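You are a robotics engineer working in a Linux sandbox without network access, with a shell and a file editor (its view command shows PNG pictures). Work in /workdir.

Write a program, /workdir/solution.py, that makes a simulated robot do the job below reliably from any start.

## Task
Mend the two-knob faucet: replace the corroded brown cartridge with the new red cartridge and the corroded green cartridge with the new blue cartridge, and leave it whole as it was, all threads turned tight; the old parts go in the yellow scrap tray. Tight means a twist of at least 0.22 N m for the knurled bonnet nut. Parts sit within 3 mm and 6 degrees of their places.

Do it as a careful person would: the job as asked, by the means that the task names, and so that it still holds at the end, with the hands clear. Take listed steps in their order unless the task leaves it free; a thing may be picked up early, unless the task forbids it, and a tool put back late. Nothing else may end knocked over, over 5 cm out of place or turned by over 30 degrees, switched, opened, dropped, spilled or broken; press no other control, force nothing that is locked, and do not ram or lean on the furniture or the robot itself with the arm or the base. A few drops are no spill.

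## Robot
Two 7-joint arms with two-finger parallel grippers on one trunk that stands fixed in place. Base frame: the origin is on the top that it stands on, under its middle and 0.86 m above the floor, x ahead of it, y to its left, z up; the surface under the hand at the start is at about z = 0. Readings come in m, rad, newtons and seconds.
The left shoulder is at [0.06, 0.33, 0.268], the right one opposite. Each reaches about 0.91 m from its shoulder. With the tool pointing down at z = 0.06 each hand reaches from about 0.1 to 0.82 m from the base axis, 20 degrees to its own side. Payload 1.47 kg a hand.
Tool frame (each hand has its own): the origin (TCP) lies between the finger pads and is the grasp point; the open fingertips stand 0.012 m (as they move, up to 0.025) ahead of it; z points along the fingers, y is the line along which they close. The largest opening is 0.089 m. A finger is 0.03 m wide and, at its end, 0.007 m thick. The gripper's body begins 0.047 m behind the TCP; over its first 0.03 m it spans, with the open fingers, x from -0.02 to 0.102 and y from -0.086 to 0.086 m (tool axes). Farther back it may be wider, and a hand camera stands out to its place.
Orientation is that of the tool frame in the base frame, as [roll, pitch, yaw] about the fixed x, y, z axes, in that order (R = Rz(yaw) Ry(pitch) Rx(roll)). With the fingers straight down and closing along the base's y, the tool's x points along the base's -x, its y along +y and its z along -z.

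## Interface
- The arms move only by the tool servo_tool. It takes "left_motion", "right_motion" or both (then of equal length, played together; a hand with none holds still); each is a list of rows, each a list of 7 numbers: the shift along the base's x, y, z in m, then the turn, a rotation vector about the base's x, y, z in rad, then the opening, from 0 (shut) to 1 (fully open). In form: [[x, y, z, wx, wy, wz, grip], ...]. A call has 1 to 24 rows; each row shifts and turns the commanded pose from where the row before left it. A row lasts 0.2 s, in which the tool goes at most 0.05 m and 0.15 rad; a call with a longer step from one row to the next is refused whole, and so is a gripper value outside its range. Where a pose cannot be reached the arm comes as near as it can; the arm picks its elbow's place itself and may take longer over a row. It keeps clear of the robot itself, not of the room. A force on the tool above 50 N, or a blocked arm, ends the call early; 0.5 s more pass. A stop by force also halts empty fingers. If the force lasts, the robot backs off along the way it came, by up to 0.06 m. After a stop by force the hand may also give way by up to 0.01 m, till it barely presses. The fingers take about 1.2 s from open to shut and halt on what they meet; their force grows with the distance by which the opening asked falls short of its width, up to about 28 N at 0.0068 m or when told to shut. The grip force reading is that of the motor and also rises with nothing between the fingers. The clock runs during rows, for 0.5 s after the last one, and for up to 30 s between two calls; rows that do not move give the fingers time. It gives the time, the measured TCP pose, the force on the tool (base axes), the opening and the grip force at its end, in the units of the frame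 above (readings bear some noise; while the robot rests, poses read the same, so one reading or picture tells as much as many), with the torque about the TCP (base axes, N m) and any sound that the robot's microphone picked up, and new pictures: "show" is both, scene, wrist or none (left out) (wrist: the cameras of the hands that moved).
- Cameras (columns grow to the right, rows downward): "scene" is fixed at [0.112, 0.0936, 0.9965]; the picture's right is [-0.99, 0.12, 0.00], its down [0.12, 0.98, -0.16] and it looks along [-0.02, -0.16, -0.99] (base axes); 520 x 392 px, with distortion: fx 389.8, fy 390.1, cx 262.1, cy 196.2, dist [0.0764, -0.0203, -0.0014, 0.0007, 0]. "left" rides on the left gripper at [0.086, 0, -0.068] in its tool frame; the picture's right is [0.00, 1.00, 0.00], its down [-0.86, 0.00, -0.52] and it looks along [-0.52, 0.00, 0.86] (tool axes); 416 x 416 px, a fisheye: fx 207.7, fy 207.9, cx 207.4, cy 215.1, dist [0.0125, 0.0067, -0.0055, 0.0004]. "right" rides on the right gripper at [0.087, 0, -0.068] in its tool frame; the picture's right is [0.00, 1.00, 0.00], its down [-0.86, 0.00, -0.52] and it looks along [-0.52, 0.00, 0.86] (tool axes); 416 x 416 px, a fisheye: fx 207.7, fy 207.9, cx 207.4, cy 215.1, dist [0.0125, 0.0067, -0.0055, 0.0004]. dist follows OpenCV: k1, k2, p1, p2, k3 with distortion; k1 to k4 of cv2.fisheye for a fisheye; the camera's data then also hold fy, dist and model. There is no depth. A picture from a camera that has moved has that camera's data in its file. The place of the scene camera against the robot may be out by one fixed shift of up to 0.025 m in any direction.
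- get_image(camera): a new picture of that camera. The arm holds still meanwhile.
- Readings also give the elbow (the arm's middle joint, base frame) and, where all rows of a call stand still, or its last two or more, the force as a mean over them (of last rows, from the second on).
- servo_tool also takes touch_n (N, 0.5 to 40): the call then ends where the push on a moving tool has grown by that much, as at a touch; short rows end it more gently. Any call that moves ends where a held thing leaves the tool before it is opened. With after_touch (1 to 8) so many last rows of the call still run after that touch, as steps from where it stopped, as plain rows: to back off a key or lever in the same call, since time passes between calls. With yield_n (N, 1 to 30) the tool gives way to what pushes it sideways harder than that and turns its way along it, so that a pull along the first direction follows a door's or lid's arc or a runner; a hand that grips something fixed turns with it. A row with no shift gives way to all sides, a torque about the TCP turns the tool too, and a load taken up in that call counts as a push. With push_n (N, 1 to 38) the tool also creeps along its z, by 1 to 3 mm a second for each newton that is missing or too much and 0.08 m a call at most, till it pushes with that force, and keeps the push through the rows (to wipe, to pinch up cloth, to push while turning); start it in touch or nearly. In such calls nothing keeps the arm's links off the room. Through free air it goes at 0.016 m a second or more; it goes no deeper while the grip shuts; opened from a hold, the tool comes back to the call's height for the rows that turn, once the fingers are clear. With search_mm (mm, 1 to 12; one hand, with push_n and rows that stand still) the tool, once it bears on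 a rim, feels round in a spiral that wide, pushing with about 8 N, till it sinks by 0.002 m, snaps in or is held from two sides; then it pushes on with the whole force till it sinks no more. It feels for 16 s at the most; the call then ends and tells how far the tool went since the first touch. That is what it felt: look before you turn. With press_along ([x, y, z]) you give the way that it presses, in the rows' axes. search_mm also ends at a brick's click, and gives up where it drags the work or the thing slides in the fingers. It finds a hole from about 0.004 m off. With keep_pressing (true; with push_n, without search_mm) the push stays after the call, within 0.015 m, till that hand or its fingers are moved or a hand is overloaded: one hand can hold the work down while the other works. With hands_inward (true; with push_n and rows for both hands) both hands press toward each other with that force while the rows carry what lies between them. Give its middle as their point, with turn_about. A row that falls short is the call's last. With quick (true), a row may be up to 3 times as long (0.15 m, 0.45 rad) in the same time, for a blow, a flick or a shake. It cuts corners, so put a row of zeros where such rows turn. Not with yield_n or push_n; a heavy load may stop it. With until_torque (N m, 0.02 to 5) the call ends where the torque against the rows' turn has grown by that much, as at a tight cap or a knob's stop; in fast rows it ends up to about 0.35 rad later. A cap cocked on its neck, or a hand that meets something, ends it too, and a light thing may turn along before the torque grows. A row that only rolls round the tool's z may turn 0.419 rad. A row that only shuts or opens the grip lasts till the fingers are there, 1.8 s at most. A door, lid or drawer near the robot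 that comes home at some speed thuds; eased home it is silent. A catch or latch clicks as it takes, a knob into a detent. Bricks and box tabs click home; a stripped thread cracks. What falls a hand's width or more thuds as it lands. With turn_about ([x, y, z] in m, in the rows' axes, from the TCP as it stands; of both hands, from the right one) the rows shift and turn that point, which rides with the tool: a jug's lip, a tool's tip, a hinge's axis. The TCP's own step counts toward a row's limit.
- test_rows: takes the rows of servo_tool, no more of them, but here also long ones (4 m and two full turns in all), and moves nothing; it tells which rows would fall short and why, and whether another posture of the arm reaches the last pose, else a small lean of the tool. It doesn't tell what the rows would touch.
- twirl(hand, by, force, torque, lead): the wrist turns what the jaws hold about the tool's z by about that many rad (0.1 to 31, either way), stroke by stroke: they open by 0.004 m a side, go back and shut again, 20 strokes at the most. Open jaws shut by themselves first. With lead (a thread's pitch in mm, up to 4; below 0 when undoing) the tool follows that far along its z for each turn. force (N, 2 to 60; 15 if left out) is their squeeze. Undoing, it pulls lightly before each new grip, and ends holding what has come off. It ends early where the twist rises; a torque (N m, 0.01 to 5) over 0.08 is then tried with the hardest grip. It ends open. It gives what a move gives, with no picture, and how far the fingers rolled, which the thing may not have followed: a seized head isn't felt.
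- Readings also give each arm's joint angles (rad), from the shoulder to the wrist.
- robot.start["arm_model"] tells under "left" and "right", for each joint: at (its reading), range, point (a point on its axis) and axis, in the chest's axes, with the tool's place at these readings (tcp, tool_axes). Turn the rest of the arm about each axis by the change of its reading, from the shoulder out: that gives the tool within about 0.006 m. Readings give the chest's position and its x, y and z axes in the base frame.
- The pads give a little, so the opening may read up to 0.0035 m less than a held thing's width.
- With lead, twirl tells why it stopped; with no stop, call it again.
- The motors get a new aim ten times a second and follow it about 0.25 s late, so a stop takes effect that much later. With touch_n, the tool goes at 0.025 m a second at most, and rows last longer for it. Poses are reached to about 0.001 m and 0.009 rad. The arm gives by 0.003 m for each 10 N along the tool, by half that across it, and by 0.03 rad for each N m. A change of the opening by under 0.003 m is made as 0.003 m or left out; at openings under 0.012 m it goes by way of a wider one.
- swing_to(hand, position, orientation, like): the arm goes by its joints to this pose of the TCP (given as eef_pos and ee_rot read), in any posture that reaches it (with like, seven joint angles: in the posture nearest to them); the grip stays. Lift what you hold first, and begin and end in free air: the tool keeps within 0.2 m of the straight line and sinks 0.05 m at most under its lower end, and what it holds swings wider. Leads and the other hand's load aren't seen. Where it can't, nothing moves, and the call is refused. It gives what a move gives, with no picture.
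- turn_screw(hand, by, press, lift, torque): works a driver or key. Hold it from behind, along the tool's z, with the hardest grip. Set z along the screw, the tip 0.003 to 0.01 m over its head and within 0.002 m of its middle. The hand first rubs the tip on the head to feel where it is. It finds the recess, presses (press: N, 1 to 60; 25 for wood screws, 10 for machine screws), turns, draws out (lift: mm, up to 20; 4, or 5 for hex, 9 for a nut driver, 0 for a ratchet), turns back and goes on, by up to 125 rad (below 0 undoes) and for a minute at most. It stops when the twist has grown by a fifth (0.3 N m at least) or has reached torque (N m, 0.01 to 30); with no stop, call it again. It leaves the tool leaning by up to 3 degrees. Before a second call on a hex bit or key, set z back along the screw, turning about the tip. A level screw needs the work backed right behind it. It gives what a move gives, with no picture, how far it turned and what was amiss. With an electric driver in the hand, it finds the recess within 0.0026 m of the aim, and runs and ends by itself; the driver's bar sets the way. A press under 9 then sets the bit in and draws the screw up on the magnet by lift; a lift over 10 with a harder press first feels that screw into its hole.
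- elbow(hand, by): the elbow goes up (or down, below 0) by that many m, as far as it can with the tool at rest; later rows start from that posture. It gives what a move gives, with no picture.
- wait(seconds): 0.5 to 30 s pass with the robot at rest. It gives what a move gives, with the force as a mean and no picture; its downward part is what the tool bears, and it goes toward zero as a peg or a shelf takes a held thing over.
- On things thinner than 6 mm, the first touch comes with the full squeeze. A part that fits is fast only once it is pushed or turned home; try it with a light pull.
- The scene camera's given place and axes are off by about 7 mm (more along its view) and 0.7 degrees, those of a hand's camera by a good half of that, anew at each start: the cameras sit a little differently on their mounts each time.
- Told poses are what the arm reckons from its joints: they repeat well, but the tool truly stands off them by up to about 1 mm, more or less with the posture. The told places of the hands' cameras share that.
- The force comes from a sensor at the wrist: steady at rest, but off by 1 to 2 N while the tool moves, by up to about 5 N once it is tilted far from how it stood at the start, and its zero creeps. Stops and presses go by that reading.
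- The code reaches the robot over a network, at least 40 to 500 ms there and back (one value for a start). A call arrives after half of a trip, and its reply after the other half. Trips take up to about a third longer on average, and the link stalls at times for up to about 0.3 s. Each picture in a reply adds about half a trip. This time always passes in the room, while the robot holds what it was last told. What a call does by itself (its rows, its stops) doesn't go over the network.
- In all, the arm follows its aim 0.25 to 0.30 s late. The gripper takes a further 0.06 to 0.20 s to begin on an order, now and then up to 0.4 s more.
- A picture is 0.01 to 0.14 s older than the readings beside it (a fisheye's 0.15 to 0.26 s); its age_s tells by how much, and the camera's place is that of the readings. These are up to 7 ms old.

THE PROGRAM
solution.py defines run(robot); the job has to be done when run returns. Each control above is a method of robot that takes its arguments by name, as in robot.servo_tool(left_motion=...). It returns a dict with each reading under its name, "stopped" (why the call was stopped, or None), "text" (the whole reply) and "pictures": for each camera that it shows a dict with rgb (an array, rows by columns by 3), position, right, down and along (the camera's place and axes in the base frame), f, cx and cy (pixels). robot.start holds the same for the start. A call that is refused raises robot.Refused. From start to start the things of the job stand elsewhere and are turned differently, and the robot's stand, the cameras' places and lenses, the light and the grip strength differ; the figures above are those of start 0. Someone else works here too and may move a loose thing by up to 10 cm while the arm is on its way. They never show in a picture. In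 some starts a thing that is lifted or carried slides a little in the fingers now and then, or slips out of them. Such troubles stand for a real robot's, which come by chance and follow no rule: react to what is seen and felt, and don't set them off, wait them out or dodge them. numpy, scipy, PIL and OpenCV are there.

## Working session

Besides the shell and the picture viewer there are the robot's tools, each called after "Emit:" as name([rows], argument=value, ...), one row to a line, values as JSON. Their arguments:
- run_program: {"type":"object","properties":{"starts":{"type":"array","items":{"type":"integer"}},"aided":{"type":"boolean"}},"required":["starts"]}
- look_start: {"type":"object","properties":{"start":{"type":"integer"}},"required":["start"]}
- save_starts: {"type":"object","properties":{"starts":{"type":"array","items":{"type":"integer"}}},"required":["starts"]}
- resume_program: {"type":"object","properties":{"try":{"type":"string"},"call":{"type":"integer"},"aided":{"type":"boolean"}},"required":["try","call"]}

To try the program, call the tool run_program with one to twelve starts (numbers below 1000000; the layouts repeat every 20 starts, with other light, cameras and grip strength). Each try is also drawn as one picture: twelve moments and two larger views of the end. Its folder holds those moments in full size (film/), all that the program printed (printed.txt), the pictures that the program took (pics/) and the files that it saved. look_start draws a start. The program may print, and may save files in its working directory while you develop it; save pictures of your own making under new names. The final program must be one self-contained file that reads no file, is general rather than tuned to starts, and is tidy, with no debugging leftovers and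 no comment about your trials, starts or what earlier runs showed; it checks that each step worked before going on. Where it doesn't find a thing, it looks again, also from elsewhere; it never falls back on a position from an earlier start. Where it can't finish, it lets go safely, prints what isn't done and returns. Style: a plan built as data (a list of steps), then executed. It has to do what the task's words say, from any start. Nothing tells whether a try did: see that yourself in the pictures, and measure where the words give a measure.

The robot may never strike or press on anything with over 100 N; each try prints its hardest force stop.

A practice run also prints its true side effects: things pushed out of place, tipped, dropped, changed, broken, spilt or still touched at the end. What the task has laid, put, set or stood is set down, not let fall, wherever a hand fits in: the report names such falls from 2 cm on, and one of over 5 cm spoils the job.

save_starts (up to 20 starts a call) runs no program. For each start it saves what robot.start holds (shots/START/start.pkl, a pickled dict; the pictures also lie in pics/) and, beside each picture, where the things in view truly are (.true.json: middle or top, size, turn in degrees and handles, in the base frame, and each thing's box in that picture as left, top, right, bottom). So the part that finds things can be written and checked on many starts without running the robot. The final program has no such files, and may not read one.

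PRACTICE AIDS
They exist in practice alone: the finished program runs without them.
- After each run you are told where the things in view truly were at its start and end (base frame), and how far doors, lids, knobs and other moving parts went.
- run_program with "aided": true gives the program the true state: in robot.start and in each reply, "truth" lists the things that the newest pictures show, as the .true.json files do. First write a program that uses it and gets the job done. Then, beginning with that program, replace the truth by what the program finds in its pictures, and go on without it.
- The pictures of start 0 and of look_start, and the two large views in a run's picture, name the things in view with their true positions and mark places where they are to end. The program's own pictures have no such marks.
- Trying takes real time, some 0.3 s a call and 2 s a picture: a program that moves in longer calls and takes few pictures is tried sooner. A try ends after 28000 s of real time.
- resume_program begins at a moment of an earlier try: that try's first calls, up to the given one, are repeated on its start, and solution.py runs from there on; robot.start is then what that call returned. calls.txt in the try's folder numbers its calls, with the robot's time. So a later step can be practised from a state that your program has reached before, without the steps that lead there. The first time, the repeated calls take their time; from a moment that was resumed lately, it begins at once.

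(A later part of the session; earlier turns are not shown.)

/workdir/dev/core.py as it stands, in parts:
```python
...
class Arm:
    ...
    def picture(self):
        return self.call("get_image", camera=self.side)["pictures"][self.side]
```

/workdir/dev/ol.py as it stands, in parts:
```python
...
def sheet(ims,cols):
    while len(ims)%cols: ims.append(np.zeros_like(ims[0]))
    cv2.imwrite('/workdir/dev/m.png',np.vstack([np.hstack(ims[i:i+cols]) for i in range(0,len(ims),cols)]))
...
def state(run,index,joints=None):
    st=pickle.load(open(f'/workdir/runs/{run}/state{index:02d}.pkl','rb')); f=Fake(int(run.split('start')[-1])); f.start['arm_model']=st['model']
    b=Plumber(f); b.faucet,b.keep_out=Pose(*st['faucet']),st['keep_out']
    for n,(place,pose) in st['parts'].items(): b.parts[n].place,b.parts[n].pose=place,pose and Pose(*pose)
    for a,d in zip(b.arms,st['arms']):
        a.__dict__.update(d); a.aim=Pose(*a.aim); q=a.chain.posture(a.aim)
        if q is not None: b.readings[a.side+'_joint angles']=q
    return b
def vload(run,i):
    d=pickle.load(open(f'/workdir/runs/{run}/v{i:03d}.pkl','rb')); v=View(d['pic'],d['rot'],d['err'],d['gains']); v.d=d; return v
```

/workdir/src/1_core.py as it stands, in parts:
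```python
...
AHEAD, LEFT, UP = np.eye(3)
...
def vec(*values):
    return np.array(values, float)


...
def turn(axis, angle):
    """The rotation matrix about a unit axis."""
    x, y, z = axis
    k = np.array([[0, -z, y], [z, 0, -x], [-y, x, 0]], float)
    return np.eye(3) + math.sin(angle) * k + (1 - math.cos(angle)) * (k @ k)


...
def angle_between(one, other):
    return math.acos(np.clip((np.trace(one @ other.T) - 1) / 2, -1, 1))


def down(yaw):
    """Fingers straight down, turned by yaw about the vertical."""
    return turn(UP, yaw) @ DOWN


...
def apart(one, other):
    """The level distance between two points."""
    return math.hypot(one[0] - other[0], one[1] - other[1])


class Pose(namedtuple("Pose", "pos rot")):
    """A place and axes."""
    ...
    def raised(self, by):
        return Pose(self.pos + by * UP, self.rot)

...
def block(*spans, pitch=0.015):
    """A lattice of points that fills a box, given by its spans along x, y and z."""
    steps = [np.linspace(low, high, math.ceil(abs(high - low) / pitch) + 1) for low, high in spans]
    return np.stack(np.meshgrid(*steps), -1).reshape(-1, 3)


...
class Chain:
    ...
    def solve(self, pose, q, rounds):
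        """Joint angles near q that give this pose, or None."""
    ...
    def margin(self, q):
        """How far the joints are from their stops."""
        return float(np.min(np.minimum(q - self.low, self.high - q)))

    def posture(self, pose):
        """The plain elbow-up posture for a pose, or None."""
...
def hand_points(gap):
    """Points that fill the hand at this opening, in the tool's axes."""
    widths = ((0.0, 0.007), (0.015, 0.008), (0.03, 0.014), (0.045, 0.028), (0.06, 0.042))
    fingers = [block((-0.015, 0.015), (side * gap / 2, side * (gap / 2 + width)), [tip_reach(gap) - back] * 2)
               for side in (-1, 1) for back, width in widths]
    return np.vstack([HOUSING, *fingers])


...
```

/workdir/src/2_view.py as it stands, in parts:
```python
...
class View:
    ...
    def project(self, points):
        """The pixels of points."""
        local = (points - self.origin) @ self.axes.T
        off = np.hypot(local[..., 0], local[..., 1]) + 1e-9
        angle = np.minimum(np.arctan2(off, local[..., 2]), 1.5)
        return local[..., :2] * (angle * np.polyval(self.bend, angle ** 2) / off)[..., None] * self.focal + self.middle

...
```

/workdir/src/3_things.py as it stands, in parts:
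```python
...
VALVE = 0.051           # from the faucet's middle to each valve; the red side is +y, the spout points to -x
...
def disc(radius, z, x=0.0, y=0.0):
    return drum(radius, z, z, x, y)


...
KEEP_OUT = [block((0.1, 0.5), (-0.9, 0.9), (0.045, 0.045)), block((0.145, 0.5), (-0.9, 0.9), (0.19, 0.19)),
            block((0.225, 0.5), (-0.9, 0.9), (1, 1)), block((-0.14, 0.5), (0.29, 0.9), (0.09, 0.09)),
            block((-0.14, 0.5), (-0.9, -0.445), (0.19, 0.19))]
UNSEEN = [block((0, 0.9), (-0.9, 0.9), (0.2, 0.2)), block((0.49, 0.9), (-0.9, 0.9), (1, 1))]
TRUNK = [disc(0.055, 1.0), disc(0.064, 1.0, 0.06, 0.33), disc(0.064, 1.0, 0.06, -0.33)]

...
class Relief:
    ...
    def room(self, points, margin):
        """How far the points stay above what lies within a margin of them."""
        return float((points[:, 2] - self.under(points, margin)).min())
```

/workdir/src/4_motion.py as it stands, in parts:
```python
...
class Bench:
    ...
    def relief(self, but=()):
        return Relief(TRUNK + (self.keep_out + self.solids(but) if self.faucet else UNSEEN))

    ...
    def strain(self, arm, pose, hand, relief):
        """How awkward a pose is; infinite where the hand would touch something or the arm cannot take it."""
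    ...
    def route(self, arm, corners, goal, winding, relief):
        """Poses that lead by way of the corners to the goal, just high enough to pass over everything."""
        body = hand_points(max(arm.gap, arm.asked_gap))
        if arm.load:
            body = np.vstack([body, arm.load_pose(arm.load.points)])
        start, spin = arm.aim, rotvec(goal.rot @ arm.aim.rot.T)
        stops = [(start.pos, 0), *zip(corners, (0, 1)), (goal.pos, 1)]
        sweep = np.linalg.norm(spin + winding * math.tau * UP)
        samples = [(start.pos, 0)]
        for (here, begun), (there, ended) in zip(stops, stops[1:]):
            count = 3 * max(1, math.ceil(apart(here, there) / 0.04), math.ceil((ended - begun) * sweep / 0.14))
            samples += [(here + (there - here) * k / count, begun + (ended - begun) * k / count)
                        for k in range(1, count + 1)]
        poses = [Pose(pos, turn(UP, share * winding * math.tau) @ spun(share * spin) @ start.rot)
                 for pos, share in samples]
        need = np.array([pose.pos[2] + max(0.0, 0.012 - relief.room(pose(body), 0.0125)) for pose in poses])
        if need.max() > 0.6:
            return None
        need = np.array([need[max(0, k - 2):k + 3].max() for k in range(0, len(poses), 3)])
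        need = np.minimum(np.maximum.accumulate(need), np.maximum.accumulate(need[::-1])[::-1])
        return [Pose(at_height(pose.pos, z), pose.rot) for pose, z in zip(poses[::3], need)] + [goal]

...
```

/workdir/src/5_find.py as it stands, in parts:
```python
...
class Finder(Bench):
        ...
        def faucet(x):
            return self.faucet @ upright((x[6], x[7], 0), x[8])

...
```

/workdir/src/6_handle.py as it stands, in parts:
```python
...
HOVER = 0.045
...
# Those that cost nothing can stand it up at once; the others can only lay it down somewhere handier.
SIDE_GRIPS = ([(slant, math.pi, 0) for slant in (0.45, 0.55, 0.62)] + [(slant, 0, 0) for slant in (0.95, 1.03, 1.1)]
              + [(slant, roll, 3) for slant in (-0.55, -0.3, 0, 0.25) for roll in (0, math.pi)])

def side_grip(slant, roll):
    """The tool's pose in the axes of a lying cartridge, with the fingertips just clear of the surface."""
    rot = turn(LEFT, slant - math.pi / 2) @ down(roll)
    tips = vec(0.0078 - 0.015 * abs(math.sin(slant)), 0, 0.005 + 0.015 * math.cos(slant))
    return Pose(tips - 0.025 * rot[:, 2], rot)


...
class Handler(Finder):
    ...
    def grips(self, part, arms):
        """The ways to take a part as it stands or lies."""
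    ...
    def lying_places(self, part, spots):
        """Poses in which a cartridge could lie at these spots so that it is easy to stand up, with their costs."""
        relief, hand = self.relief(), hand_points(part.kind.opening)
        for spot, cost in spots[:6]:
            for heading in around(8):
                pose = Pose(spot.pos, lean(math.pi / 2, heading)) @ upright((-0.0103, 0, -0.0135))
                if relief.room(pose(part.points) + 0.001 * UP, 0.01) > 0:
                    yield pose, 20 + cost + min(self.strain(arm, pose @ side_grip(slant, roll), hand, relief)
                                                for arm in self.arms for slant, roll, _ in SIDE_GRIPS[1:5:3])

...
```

```bash
cd /workdir; python3 - <<'E'
exec(open('/workdir/dev/ol.py').read())
ims=[]
for run in ('018_start7','018_start0'):
    vs=[vload(run,i) for i in range(1,32)]
    for c in (vec(0,0,0.03),vec(0.06,-0.33,0.03)):
        good=sorted([v for v in vs if np.linalg.norm(v.project(c)-v.middle)<170 and v.project(c)[1]<280],key=lambda v:np.linalg.norm(v.origin-c))[:2]
        for v in good:
            im=cv2.resize(v.picture['rgb'][:,:,::-1].copy(),None,fx=2,fy=2,interpolation=cv2.INTER_CUBIC)
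            for r,z,col in ((0.055 if c[1]==0 else 0.064,0,(0,255,0)),(0.03 if c[1]==0 else 0.05,0.1,(0,255,255))):
                cv2.polylines(im,[np.round(v.project(disc(r,z,c[0],c[1]))*2+0.5).astype(np.int32)],True,col,1)
            p=np.clip(np.round(v.project(c)*2).astype(int),240,832-240)
            ims.append(im[p[1]-240:p[1]+240,p[0]-240:p[0]+240])
sheet(ims[:6],3)
E
```

```text
(no output)
```

View /workdir/dev/m.png

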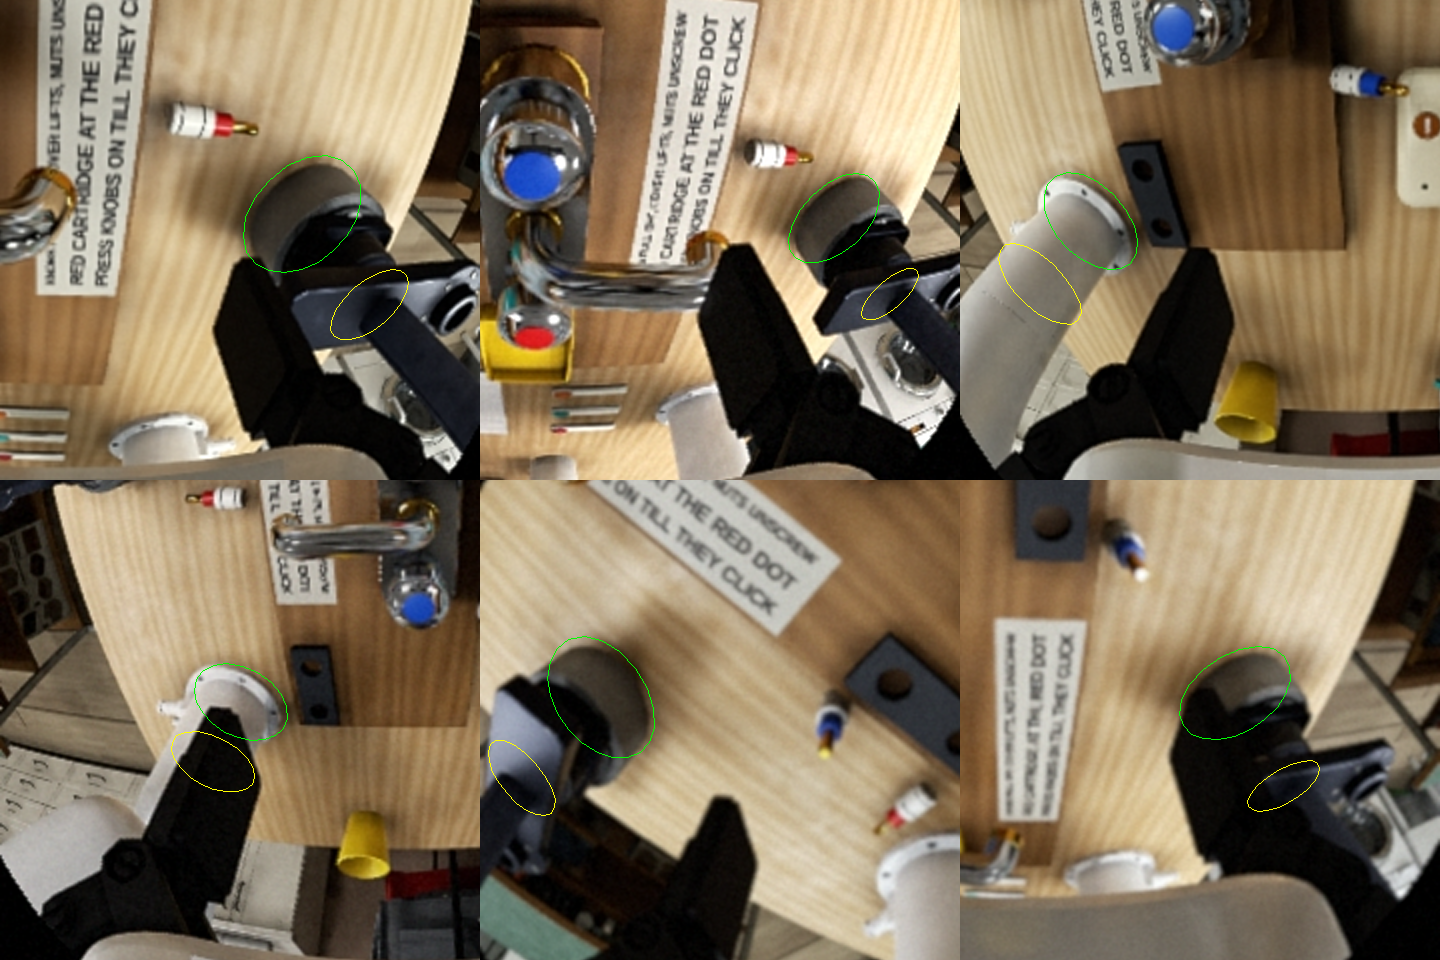

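View /workdir/runs/018_start7/film.png

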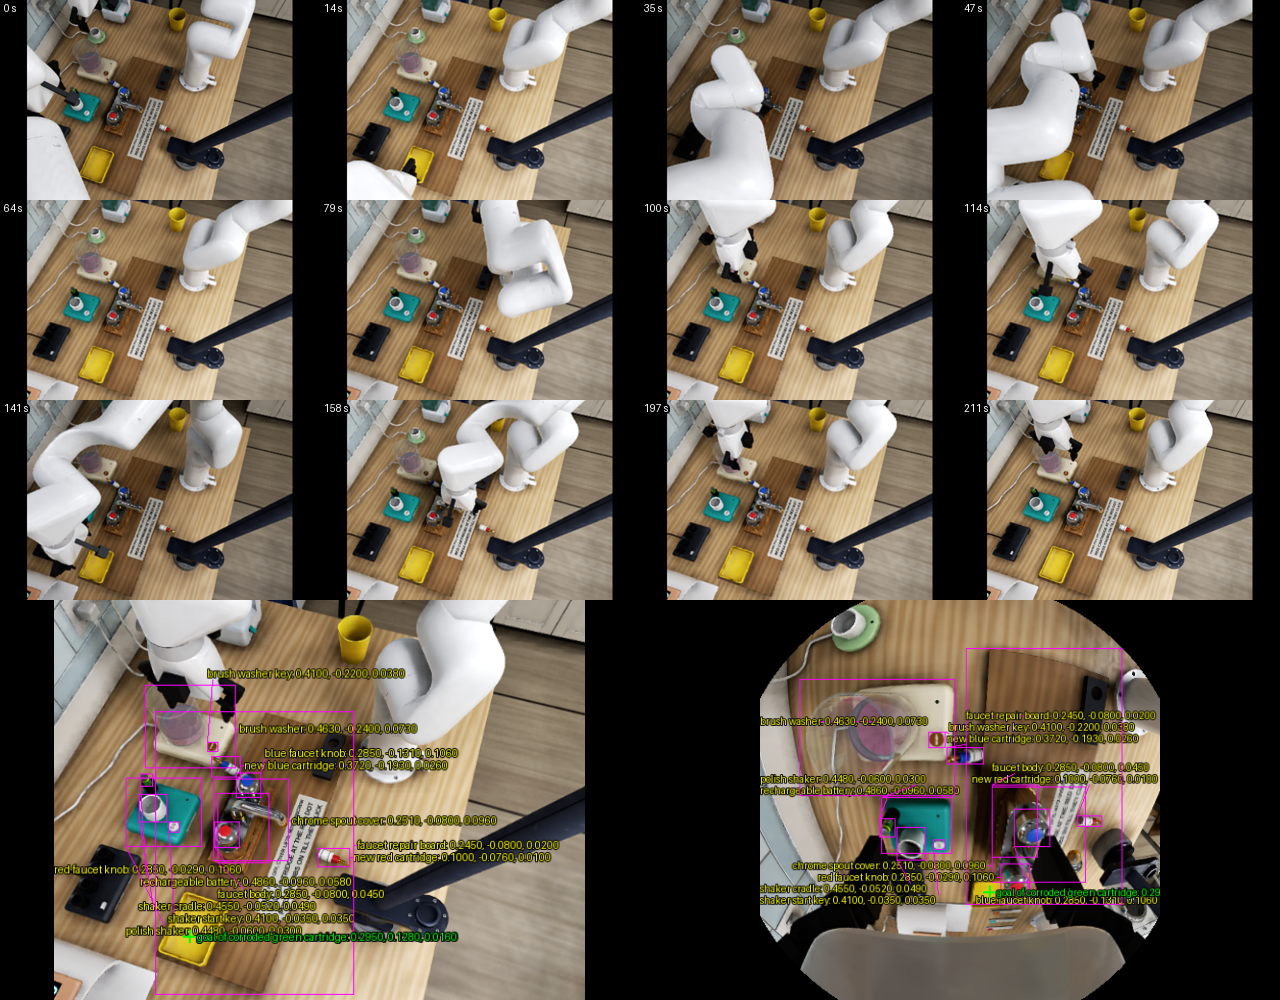

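```bash
cd /workdir; python3 - <<'E'
p='src/3_things.py'; s=open(p).read()
s=s.replace("TRUNK = [disc(0.055, 1.0), disc(0.064, 1.0, 0.06, 0.33), disc(0.064, 1.0, 0.06, -0.33)]",
"""TRUNK = [disc(0.051, 0.085), block((-0.1, 0.05), (-0.032, 0.032), (1, 1)),
         *(disc(radius, z, 0.06, y) for radius, z in ((0.064, 0.015), (0.05, 1)) for y in (0.33, -0.33))]""")
s=s.replace("block((0.225, 0.5)","block((0.235, 0.5)")
open(p,'w').write(s)
p='src/6_handle.py'; s=open(p).read()
a=s.index("SIDE_GRIPS = "); b=s.index("def side_grip")
s=s[:a]+'''SIDE_GRIPS = [(slant, roll, 0 if slant > least else 3) for roll, least in ((math.pi, 0.42), (0, 0.92))
              for slant in np.arange(-0.65, 1.2, 0.1)]


'''+s[b:]
s=s.replace("for arm in self.arms for slant, roll, _ in SIDE_GRIPS[1:5:3])","for arm in self.arms for slant, roll in ((0.55, math.pi), (1.05, 0)))")
open(p,'w').write(s)
p='src/4_motion.py'; s=open(p).read()
s=s.replace('''        need = np.array([pose.pos[2] + max(0.0, 0.012 - relief.room(pose(body), 0.0125)) for pose in poses])
''','''        ends = [min(apart(pose.pos, end.pos) + 0.1 * angle_between(pose.rot, end.rot) for end in (start, goal))
                for pose in poses]
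        need = np.array([pose.pos[2] + max(0.0, 0.012 - relief.room(pose(body), min(0.0125, 0.002 + 0.2 * way)))
                         for pose, way in zip(poses, ends)])
''')
open(p,'w').write(s)
E
cat >> dev/ol.py <<'E'
def why(b,arm,goal,then=()):
    rel=b.relief(); detour=[vec(max(pos[0],0.26),*pos[1:]) for pos in (arm.aim.pos,goal.pos)]; out=[]
    for corners in ([],detour):
        for w in (0,1,-1):
            poses=b.route(arm,corners,goal,w,rel)
            if poses is None: out.append('blocked'); continue
            checked=[*poses[:-1][::max(2,math.ceil(len(poses)/18))],goal,*then]; q=arm.joints; r=None
            for i,p in enumerate(checked):
                q2=arm.chain.solve(p,q,15)
                if q2 is None: r='ik %d/%d q=%s z=%.2f'%(i,len(checked),np.round(q,1),p.pos[2]); break
                q=q2
            out.append(r or 'ok m=%.2f zmax %.2f'%(arm.chain.margin(q),max(p.pos[2] for p in poses)))
    return out
E
python3 - <<'E'
exec(open('/workdir/dev/ol.py').read())
b=state('018_start14',3); arm=b.arms[1]; print(arm.aim.pos,arm.joints)
rot = b.faucet.rot @ turn(AHEAD, -arm.sign * 0.45) @ down(-arm.sign * math.pi / 2); pose=Pose(b.faucet((0,VALVE,0.122))-rot@(0.015,0,0.025),rot); arm.asked_gap=0
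print(arm.chain.posture(pose)); print(*why(b,arm,pose.raised(0.035),[pose]),sep='\n')
for run,name in (('018_start0','red cartridge'),('018_start4','red cartridge'),('018_start4','blue cartridge'),('018_start7','red cartridge'),('018_start7','blue cartridge')):
    b=state(run,1); part=b.parts[name]; rel=b.relief([part]); hand=hand_points(0.038); print(run,name)
    for a in b.arms: a.asked_gap=0.038; b.readings[a.side+'_finger_gap']=0.038
    O=b.grips(part,b.arms); C=[o.cost+b.strain(o.arm,o.pose,hand,rel) for o in O]
    for k in np.argsort(C)[:3]:
        if C[k]<math.inf: print('  ',O[k].arm.side,np.round(SIDE_GRIPS[k%len(SIDE_GRIPS)],2),round(C[k],2),[x[:22] for x in why(b,O[k].arm,O[k].pose.raised(HOVER),[O[k].pose])])
E
```

```text
[0.33 0.44 0.3 ] [-0.3867 -0.652   0.0001  2.4062 -0.0001  1.3872 -2.1283]
[ 1.0215 -0.3564 -0.1542  2.7548  0.5553  0.4481  1.9723]
ik 7/14 q=[ 0.4 -1.  -0.1  2.8  0.1  1.  -3. ] z=0.23
ok m=0.51 zmax 0.30
ik 3/19 q=[-0.  -0.8 -0.2  2.5 -0.   1.4 -3. ] z=0.28
ik 7/15 q=[ 0.3 -1.   0.   2.8  0.2  1.1 -3. ] z=0.24
ok m=0.51 zmax 0.30
ik 3/20 q=[-0.1 -0.8 -0.1  2.5 -0.   1.4 -2.9] z=0.28
018_start0 red cartridge
   left [-0.45  0.    3.  ] 3.61 ['ok m=1.38 zmax 0.17', 'blocked', 'ik 8/14 q=[ 1.2  0.2  ', 'ok m=1.38 zmax 0.17', 'ik 7/18 q=[ 1.6  0.3 -', 'ik 8/16 q=[ 1.   0.3  ']
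   left [-0.45  3.14  3.  ] 3.61 ['ok m=1.03 zmax 0.17', 'blocked', 'blocked', 'ok m=1.04 zmax 0.17', 'ik 10/16 q=[ 1.5  0.8 ', 'ik 6/18 q=[ 1.   0.4  ']
   left [-0.55  3.14  3.  ] 3.61 ['ok m=0.94 zmax 0.17', 'blocked', 'blocked', 'ok m=0.96 zmax 0.17', 'ik 10/16 q=[ 1.5  0.9 ', 'ik 6/18 q=[ 1.   0.5  ']
018_start4 red cartridge
   right [0.55 0.   3.  ] 4.5 ['ok m=0.57 zmax 0.30', 'ik 3/16 q=[-0.1 -0.7 -', 'ok m=0.27 zmax 0.30', 'ok m=0.57 zmax 0.30', 'ik 3/17 q=[-0.1 -0.7 -', 'ok m=0.27 zmax 0.30']
   right [0.65 0.   3.  ] 4.92 ['ok m=0.46 zmax 0.30', 'ik 3/16 q=[-0.1 -0.7 -', 'ok m=0.28 zmax 0.30', 'ok m=0.46 zmax 0.30', 'ik 3/17 q=[-0.1 -0.7 -', 'ok m=0.28 zmax 0.30']
   right [0.75 0.   3.  ] 5.22 ['ok m=0.39 zmax 0.30', 'ik 3/16 q=[-0.1 -0.6 -', 'ok m=0.28 zmax 0.30', 'ok m=0.39 zmax 0.30', 'ik 3/17 q=[-0.1 -0.6 -', 'ok m=0.28 zmax 0.30']
018_start4 blue cartridge
   left [1.05 0.   0.  ] 2.05 ['ok m=0.70 zmax 0.17', 'blocked', 'blocked', 'blocked', 'blocked', 'blocked']
   left [0.95 0.   0.  ] 2.05 ['blocked', 'blocked', 'blocked', 'blocked', 'blocked', 'blocked']
   left [1.15 0.   0.  ] 2.05 ['ok m=0.65 zmax 0.17', 'blocked', 'blocked', 'blocked', 'blocked', 'blocked']
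018_start7 red cartridge
   left [-0.15  3.14  3.  ] 3.0 ['blocked', 'blocked', 'ik 3/17 q=[-0.  -0.8 -', 'ok m=0.73 zmax 0.30', 'ik 12/16 q=[-0.9 -1.5 ', 'ik 3/18 q=[-0.1 -0.7 -']
   right [-0.15  3.14  3.  ] 4.19 ['ik 4/9 q=[ 0.4 -0.6  0', 'blocked', 'ik 2/17 q=[ 0.3 -0.5  ', 'ik 4/11 q=[ 0.4 -0.4  ', 'ok m=0.19 zmax 0.23', 'ik 3/18 q=[ 0.3 -0.4  ']
   left [-0.05  3.14  3.  ] 4.5 ['blocked', 'blocked', 'blocked', 'ok m=0.71 zmax 0.30', 'ik 12/16 q=[-0.8 -1.5 ', 'ik 3/18 q=[-0.1 -0.7 -']
018_start7 blue cartridge
   right [0.65 0.   3.  ] 4.59 ['ik 5/9 q=[ 0.2 -0.3  0', 'ok m=0.42 zmax 0.23', 'ik 3/17 q=[ 0.2 -0.4  ', 'ik 5/10 q=[ 0.3 -0.4  ', 'ok m=0.42 zmax 0.23', 'ik 3/17 q=[ 0.2 -0.4  ']
   right [0.55 0.   3.  ] 4.64 ['ik 5/9 q=[ 0.2 -0.4  0', 'ok m=0.35 zmax 0.23', 'ik 3/17 q=[ 0.2 -0.4  ', 'ik 5/10 q=[ 0.3 -0.4  ', 'ok m=0.35 zmax 0.23', 'ik 3/17 q=[ 0.2 -0.4  ']
   left [0.55 0.   3.  ] 4.76 ['ok m=1.24 zmax 0.30', 'ik 11/14 q=[-1.  -1.3 ', 'ik 3/17 q=[-0.  -0.7 -', 'ok m=1.25 zmax 0.30', 'ik 12/15 q=[-1.  -1.3 ', 'ik 3/17 q=[-0.1 -0.7 -']
```

```bash
cd /workdir && ls && ls src dev runs | head -100 && wc -l src/* && cat dev/build.sh && cat src/1_core*
```

```text
__pycache__
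dev
log.txt
pics
runs
shots
solution.py
src
start0
dev:
all.pkl
build.sh
cal009.pkl
collect.py
core.py
dbg.py
exp1.py
exp10.py
exp11.py
exp12.py
exp2.py
exp3.py
exp4.py
exp5.py
exp6.py
exp7.py
exp8.py
exp9.py
layer.py
lg.sh
lib0.py
m.png
mont.py
off.py
ol.py
pk.py
sc0.png
sc1.png
sc2.png
sc3.png
view.py
vw.py

runs:
002_start14
003_start0
004_start0
005_start0
006_start0
007_start0
008_start1
008_start2
008_start3
008_start6
009_start11
009_start15
009_start26
009_start28
009_start6
009_start8
010_start15
011_start15
012_start15
013_start15
014_start0
015_start0
015_start4
016_start21
016_start22
016_start25
016_start27
016_start29
016_start32
016_start34
016_start36
016_start37
016_start39
017_start25
018_start0
018_start14
018_start4
018_start7

src:
1_core.py
2_view.py
3_things.py
4_motion.py
5_find.py
6_handle.py
7_job.py
  283 src/1_core.py
  134 src/2_view.py
  108 src/3_things.py
  150 src/4_motion.py
  255 src/5_find.py
  188 src/6_handle.py
  284 src/7_job.py
 1402 total
#!/bin/bash
# build.sh final | build.sh [python assignments...]
cd /workdir
if [ "$1" = final ]; then cat src/[1-7]_*.py > solution.py; else (cat src/[1-7]_*.py dev/layer.py; for a in "$@"; do echo "$a"; done) > solution.py; fi
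python3 -m py_compile solution.py && python3 -m pyflakes solution.py 2>/dev/null; wc -l solution.py
"""Mend a two-knob faucet: swap both cartridges and put everything back together."""
import heapq
import math
from collections import namedtuple
from contextlib import suppress

import cv2
import numpy as np
from scipy.optimize import least_squares, minimize
from scipy.spatial.transform import Rotation

FULL_GAP = 0.0887
AHEAD, LEFT, UP = np.eye(3)
DOWN = np.diag([-1.0, 1.0, -1.0])       # fingers down, closing along y, camera towards the robot


class Trouble(Exception):
    """A step did not work."""


# ---------------------------------------------------------------- geometry

def vec(*values):
    return np.array(values, float)


def unit(v):
    return np.asarray(v, float) / np.linalg.norm(v)


def turn(axis, angle):
    """The rotation matrix about a unit axis."""
    x, y, z = axis
    k = np.array([[0, -z, y], [z, 0, -x], [-y, x, 0]], float)
    return np.eye(3) + math.sin(angle) * k + (1 - math.cos(angle)) * (k @ k)


def rotvec(matrix):
    return Rotation.from_matrix(matrix).as_rotvec()


def spun(vector):
    return Rotation.from_rotvec(vector).as_matrix()


def angle_between(one, other):
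    return math.acos(np.clip((np.trace(one @ other.T) - 1) / 2, -1, 1))


def down(yaw):
    """Fingers straight down, turned by yaw about the vertical."""
    return turn(UP, yaw) @ DOWN


def levelled(rot):
    """The fingers-down axes nearest to these."""
    return down(math.atan2(-rot[0, 1], rot[1, 1]))


def around(count):
    return np.linspace(-math.pi, math.pi, count, endpoint=False)


def at_height(point, z):
    return vec(point[0], point[1], z)


def apart(one, other):
    """The level distance between two points."""
    return math.hypot(one[0] - other[0], one[1] - other[1])


class Pose(namedtuple("Pose", "pos rot")):
    """A place and axes."""

    def __call__(self, points):
        return np.asarray(points, float) @ self.rot.T + self.pos

    def __matmul__(self, other):
        return Pose(self(other.pos), self.rot @ other.rot)

    def inverse(self):
        return Pose(-self.pos @ self.rot, self.rot.T)

    def raised(self, by):
        return Pose(self.pos + by * UP, self.rot)

    @property
    def tilt(self):
        return math.acos(np.clip(self.rot[2, 2], -1, 1))


def upright(pos, yaw=0.0):
    return Pose(np.array(pos, float), turn(UP, yaw))


def drum(radius, low, high, x=0.0, y=0.0):
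    """Points on the rims of an upright cylinder."""
    return np.array([(x + radius * math.cos(a), y + radius * math.sin(a), z) for z in {low, high} for a in around(20)])


def block(*spans, pitch=0.015):
    """A lattice of points that fills a box, given by its spans along x, y and z."""
    steps = [np.linspace(low, high, math.ceil(abs(high - low) / pitch) + 1) for low, high in spans]
    return np.stack(np.meshgrid(*steps), -1).reshape(-1, 3)


# ---------------------------------------------------------------- kinematics

class Chain:
    """Forward and inverse kinematics of one arm."""

    def __init__(self, model, chest):
        self.at = np.array(model["at"])
        self.low, self.high = np.array(model["range"]).T
        self.points = np.array(model["point"]) + chest
        self.axes = np.array([unit(a) for a in model["axis"]])
        self.tcp = np.array(model["tcp"]) + chest
        self.rot = Rotation.from_matrix(np.array(model["tool_axes"]).T).as_matrix()

    def forward(self, q):
        """The tool's pose, and each joint's point and axis."""
        rot, shift = np.eye(3), np.zeros(3)
        points, axes = np.empty((7, 3)), np.empty((7, 3))
        for i in range(7):
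            points[i], axes[i] = rot @ self.points[i] + shift, rot @ self.axes[i]
            step = turn(axes[i], q[i] - self.at[i])
            rot, shift = step @ rot, step @ (shift - points[i]) + points[i]
        return Pose(rot @ self.tcp + shift, rot @ self.rot), points, axes

    def solve(self, pose, q, rounds):
        """Joint angles near q that give this pose, or None."""
        for _ in range(rounds):
            now, points, axes = self.forward(q)
            error = np.concatenate([pose.pos - now.pos, 0.25 * rotvec(pose.rot @ now.rot.T)])
            size = np.linalg.norm(error)
            if size < 1e-3:
                return q
            jac = np.vstack([np.cross(axes, now.pos - points).T, 0.25 * axes.T])
            step = jac.T @ np.linalg.solve(jac @ jac.T + 2e-4 * np.eye(6), error * min(1.0, 0.12 / size))
            q = np.clip(q + step, self.low + 0.04, self.high - 0.04)
        return None

    def margin(self, q):
        """How far the joints are from their stops."""
        return float(np.min(np.minimum(q - self.low, self.high - q)))

    def posture(self, pose):
        """The plain elbow-up posture for a pose, or None."""
        wrist = pose((0, 0, -0.25)) - self.points[0]
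        q = vec(math.atan2(wrist[1], wrist[0]) * self.axes[0][2], -0.3, 0, 2.1, 0, 1.3, 0)
        now, _, axes = self.forward(q)
        twist = Rotation.from_matrix(pose.rot @ now.rot.T).as_quat()
        q[6] = (2 * math.atan2(twist[:3] @ axes[6], twist[3]) + math.pi) % math.tau - math.pi
        return self.solve(pose, np.clip(q, self.low + 0.05, self.high - 0.05), rounds=30)

    def follows(self, q, poses):
        """Whether the arm can pass through these poses from the posture q on."""
        for pose in poses:
            q = self.solve(pose, q, rounds=15)
            if q is None:
                return False
        return self.margin(q) > 0.08


# ---------------------------------------------------------------- the arms

def tip_reach(gap):
    """How far the fingertips stand ahead of the TCP at this opening."""
    return math.sqrt(0.055 ** 2 - (gap / 2 - 0.009) ** 2) - 0.030


HOUSING = np.vstack([block((-0.02, 0.02), (-0.04, 0.04), (-0.047, -0.047)),
                     block((-0.0375, 0.0375), (-0.05, 0.05), (-0.18, -0.062)),
                     block((-0.055, 0.055), (-0.055, 0.055), (-0.31, -0.18), pitch=0.03),
                     block((0.05, 0.102), (-0.016, 0.016), (-0.1, -0.05))])


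def hand_points(gap):
    """Points that fill the hand at this opening, in the tool's axes."""
    widths = ((0.0, 0.007), (0.015, 0.008), (0.03, 0.014), (0.045, 0.028), (0.06, 0.042))
    fingers = [block((-0.015, 0.015), (side * gap / 2, side * (gap / 2 + width)), [tip_reach(gap) - back] * 2)
               for side in (-1, 1) for back, width in widths]
    return np.vstack([HOUSING, *fingers])


class Arm:
    """One arm: its readings, the pose that it was last told, and its moves."""

    def __init__(self, robot, readings, side):
        self.robot, self.readings, self.side = robot, readings, side
        self.sign = 1 if side == "left" else -1
        self.chain = Chain(readings["arm_model"][side], np.array(readings["chest position"]))
        self.aim, self.asked_gap = self.pose, min(self.gap, FULL_GAP)
        self.camera_error, self.camera_gains = np.zeros(6), np.ones(3)
        self.load = self.load_pose = self.load_gap = None
        self.resting = False

    pos = property(lambda self: np.array(self.readings[self.side + "_eef_pos"]))
    rot = property(lambda self: Rotation.from_euler("xyz", self.readings[self.side + "_ee_rot"]).as_matrix())
    pose = property(lambda self: Pose(self.pos, self.rot))
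    force = property(lambda self: np.array(self.readings[self.side + "_wrist_force"]))
    torque = property(lambda self: np.array(self.readings[self.side + "_ft_torque"]))
    gap = property(lambda self: self.readings[self.side + "_finger_gap"])
    joints = property(lambda self: np.array(self.readings[self.side + "_joint angles"]))

    def call(self, control, **arguments):
        reply = getattr(self.robot, control)(**arguments)
        self.readings.update(reply)
        return reply

    def play(self, rows, **options):
        """Run rows of shifts and turns; keep track of the pose that they ask for; stop where the robot does."""
        self.resting = False
        for first in range(0, len(rows), 24):
            part = [[*map(float, row), self.asked_gap / FULL_GAP] for row in rows[first:first + 24]]
            reply = self.call("servo_tool", **{self.side + "_motion": part}, **options)
            ended = reply["stopped"] or "out of reach" in reply["text"]
            for row in np.array(part):
                self.aim = Pose(self.aim.pos + row[:3], spun(row[3:6]) @ self.aim.rot)
            if ended or "yield_n" in options or "push_n" in options:
                self.aim = self.pose
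            if ended:
                break
        return reply

    def steps_to(self, poses):
        """The shifts and turns that lead from the pose last told through these."""
        return [np.concatenate([goal.pos - last.pos, rotvec(goal.rot @ last.rot.T)])
                for last, goal in zip([self.aim, *poses], poses)]

    def path(self, poses, step=0.045, **options):
        """Go in straight lines through these poses."""
        rows = []
        for leg in self.steps_to(poses):
            count = max(1, math.ceil(np.linalg.norm(leg[:3]) / step), math.ceil(np.linalg.norm(leg[3:]) / 0.145))
            rows += [leg / count] * count
        return self.play(rows, **options)

    def move(self, pose, **options):
        return self.path([pose], **options)

    def rise(self, by, **options):
        return self.move(self.aim.raised(by), **options)

    def trim(self):
        """Make up for what the tool stands off the pose that it was told."""
        aim = self.aim
        for _ in range(2):
            off = np.concatenate([aim.pos - self.pos, rotvec(aim.rot @ self.rot.T)])
            if np.linalg.norm(off[:3]) > 0.0005 or np.linalg.norm(off[3:]) > 0.008:
                self.play([0.8 * off])
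        self.aim = aim

    def roll(self, angle, rise=0.0, **options):
        """Turn about the vertical with the fingers pointing down."""
        count = max(1, math.ceil(abs(angle) / 0.4))
        return self.play([vec(0, 0, rise, 0, 0, angle) / count] * count, **options)

    def wind_back(self, way):
        """Roll the wrist to where a stroke in this direction has the most room."""
        self.roll(-2.7 * way - self.sign * self.joints[6])

    def stay(self, rows, **options):
        return self.play(np.zeros((rows, 6)), **options)

    def jaws(self, gap, **options):
        self.asked_gap = gap
        return self.stay(1, **options)

    def can_pass(self, poses):
        """Ask the robot whether these poses are in reach, one after the other."""
        rows = [[*map(float, leg), self.asked_gap / FULL_GAP] for leg in self.steps_to(poses)]
        try:
            return "fall short" not in self.robot.test_rows(**{self.side + "_motion": rows})["text"]
        except self.robot.Refused:
            return False

    def view(self):
        """A picture from the hand's camera, once the hand is still."""
        self.call("wait", seconds=0.5)
        picture = self.call("get_image", camera=self.side)["pictures"][self.side]
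        return View(picture, self.rot, self.camera_error, self.camera_gains)
```

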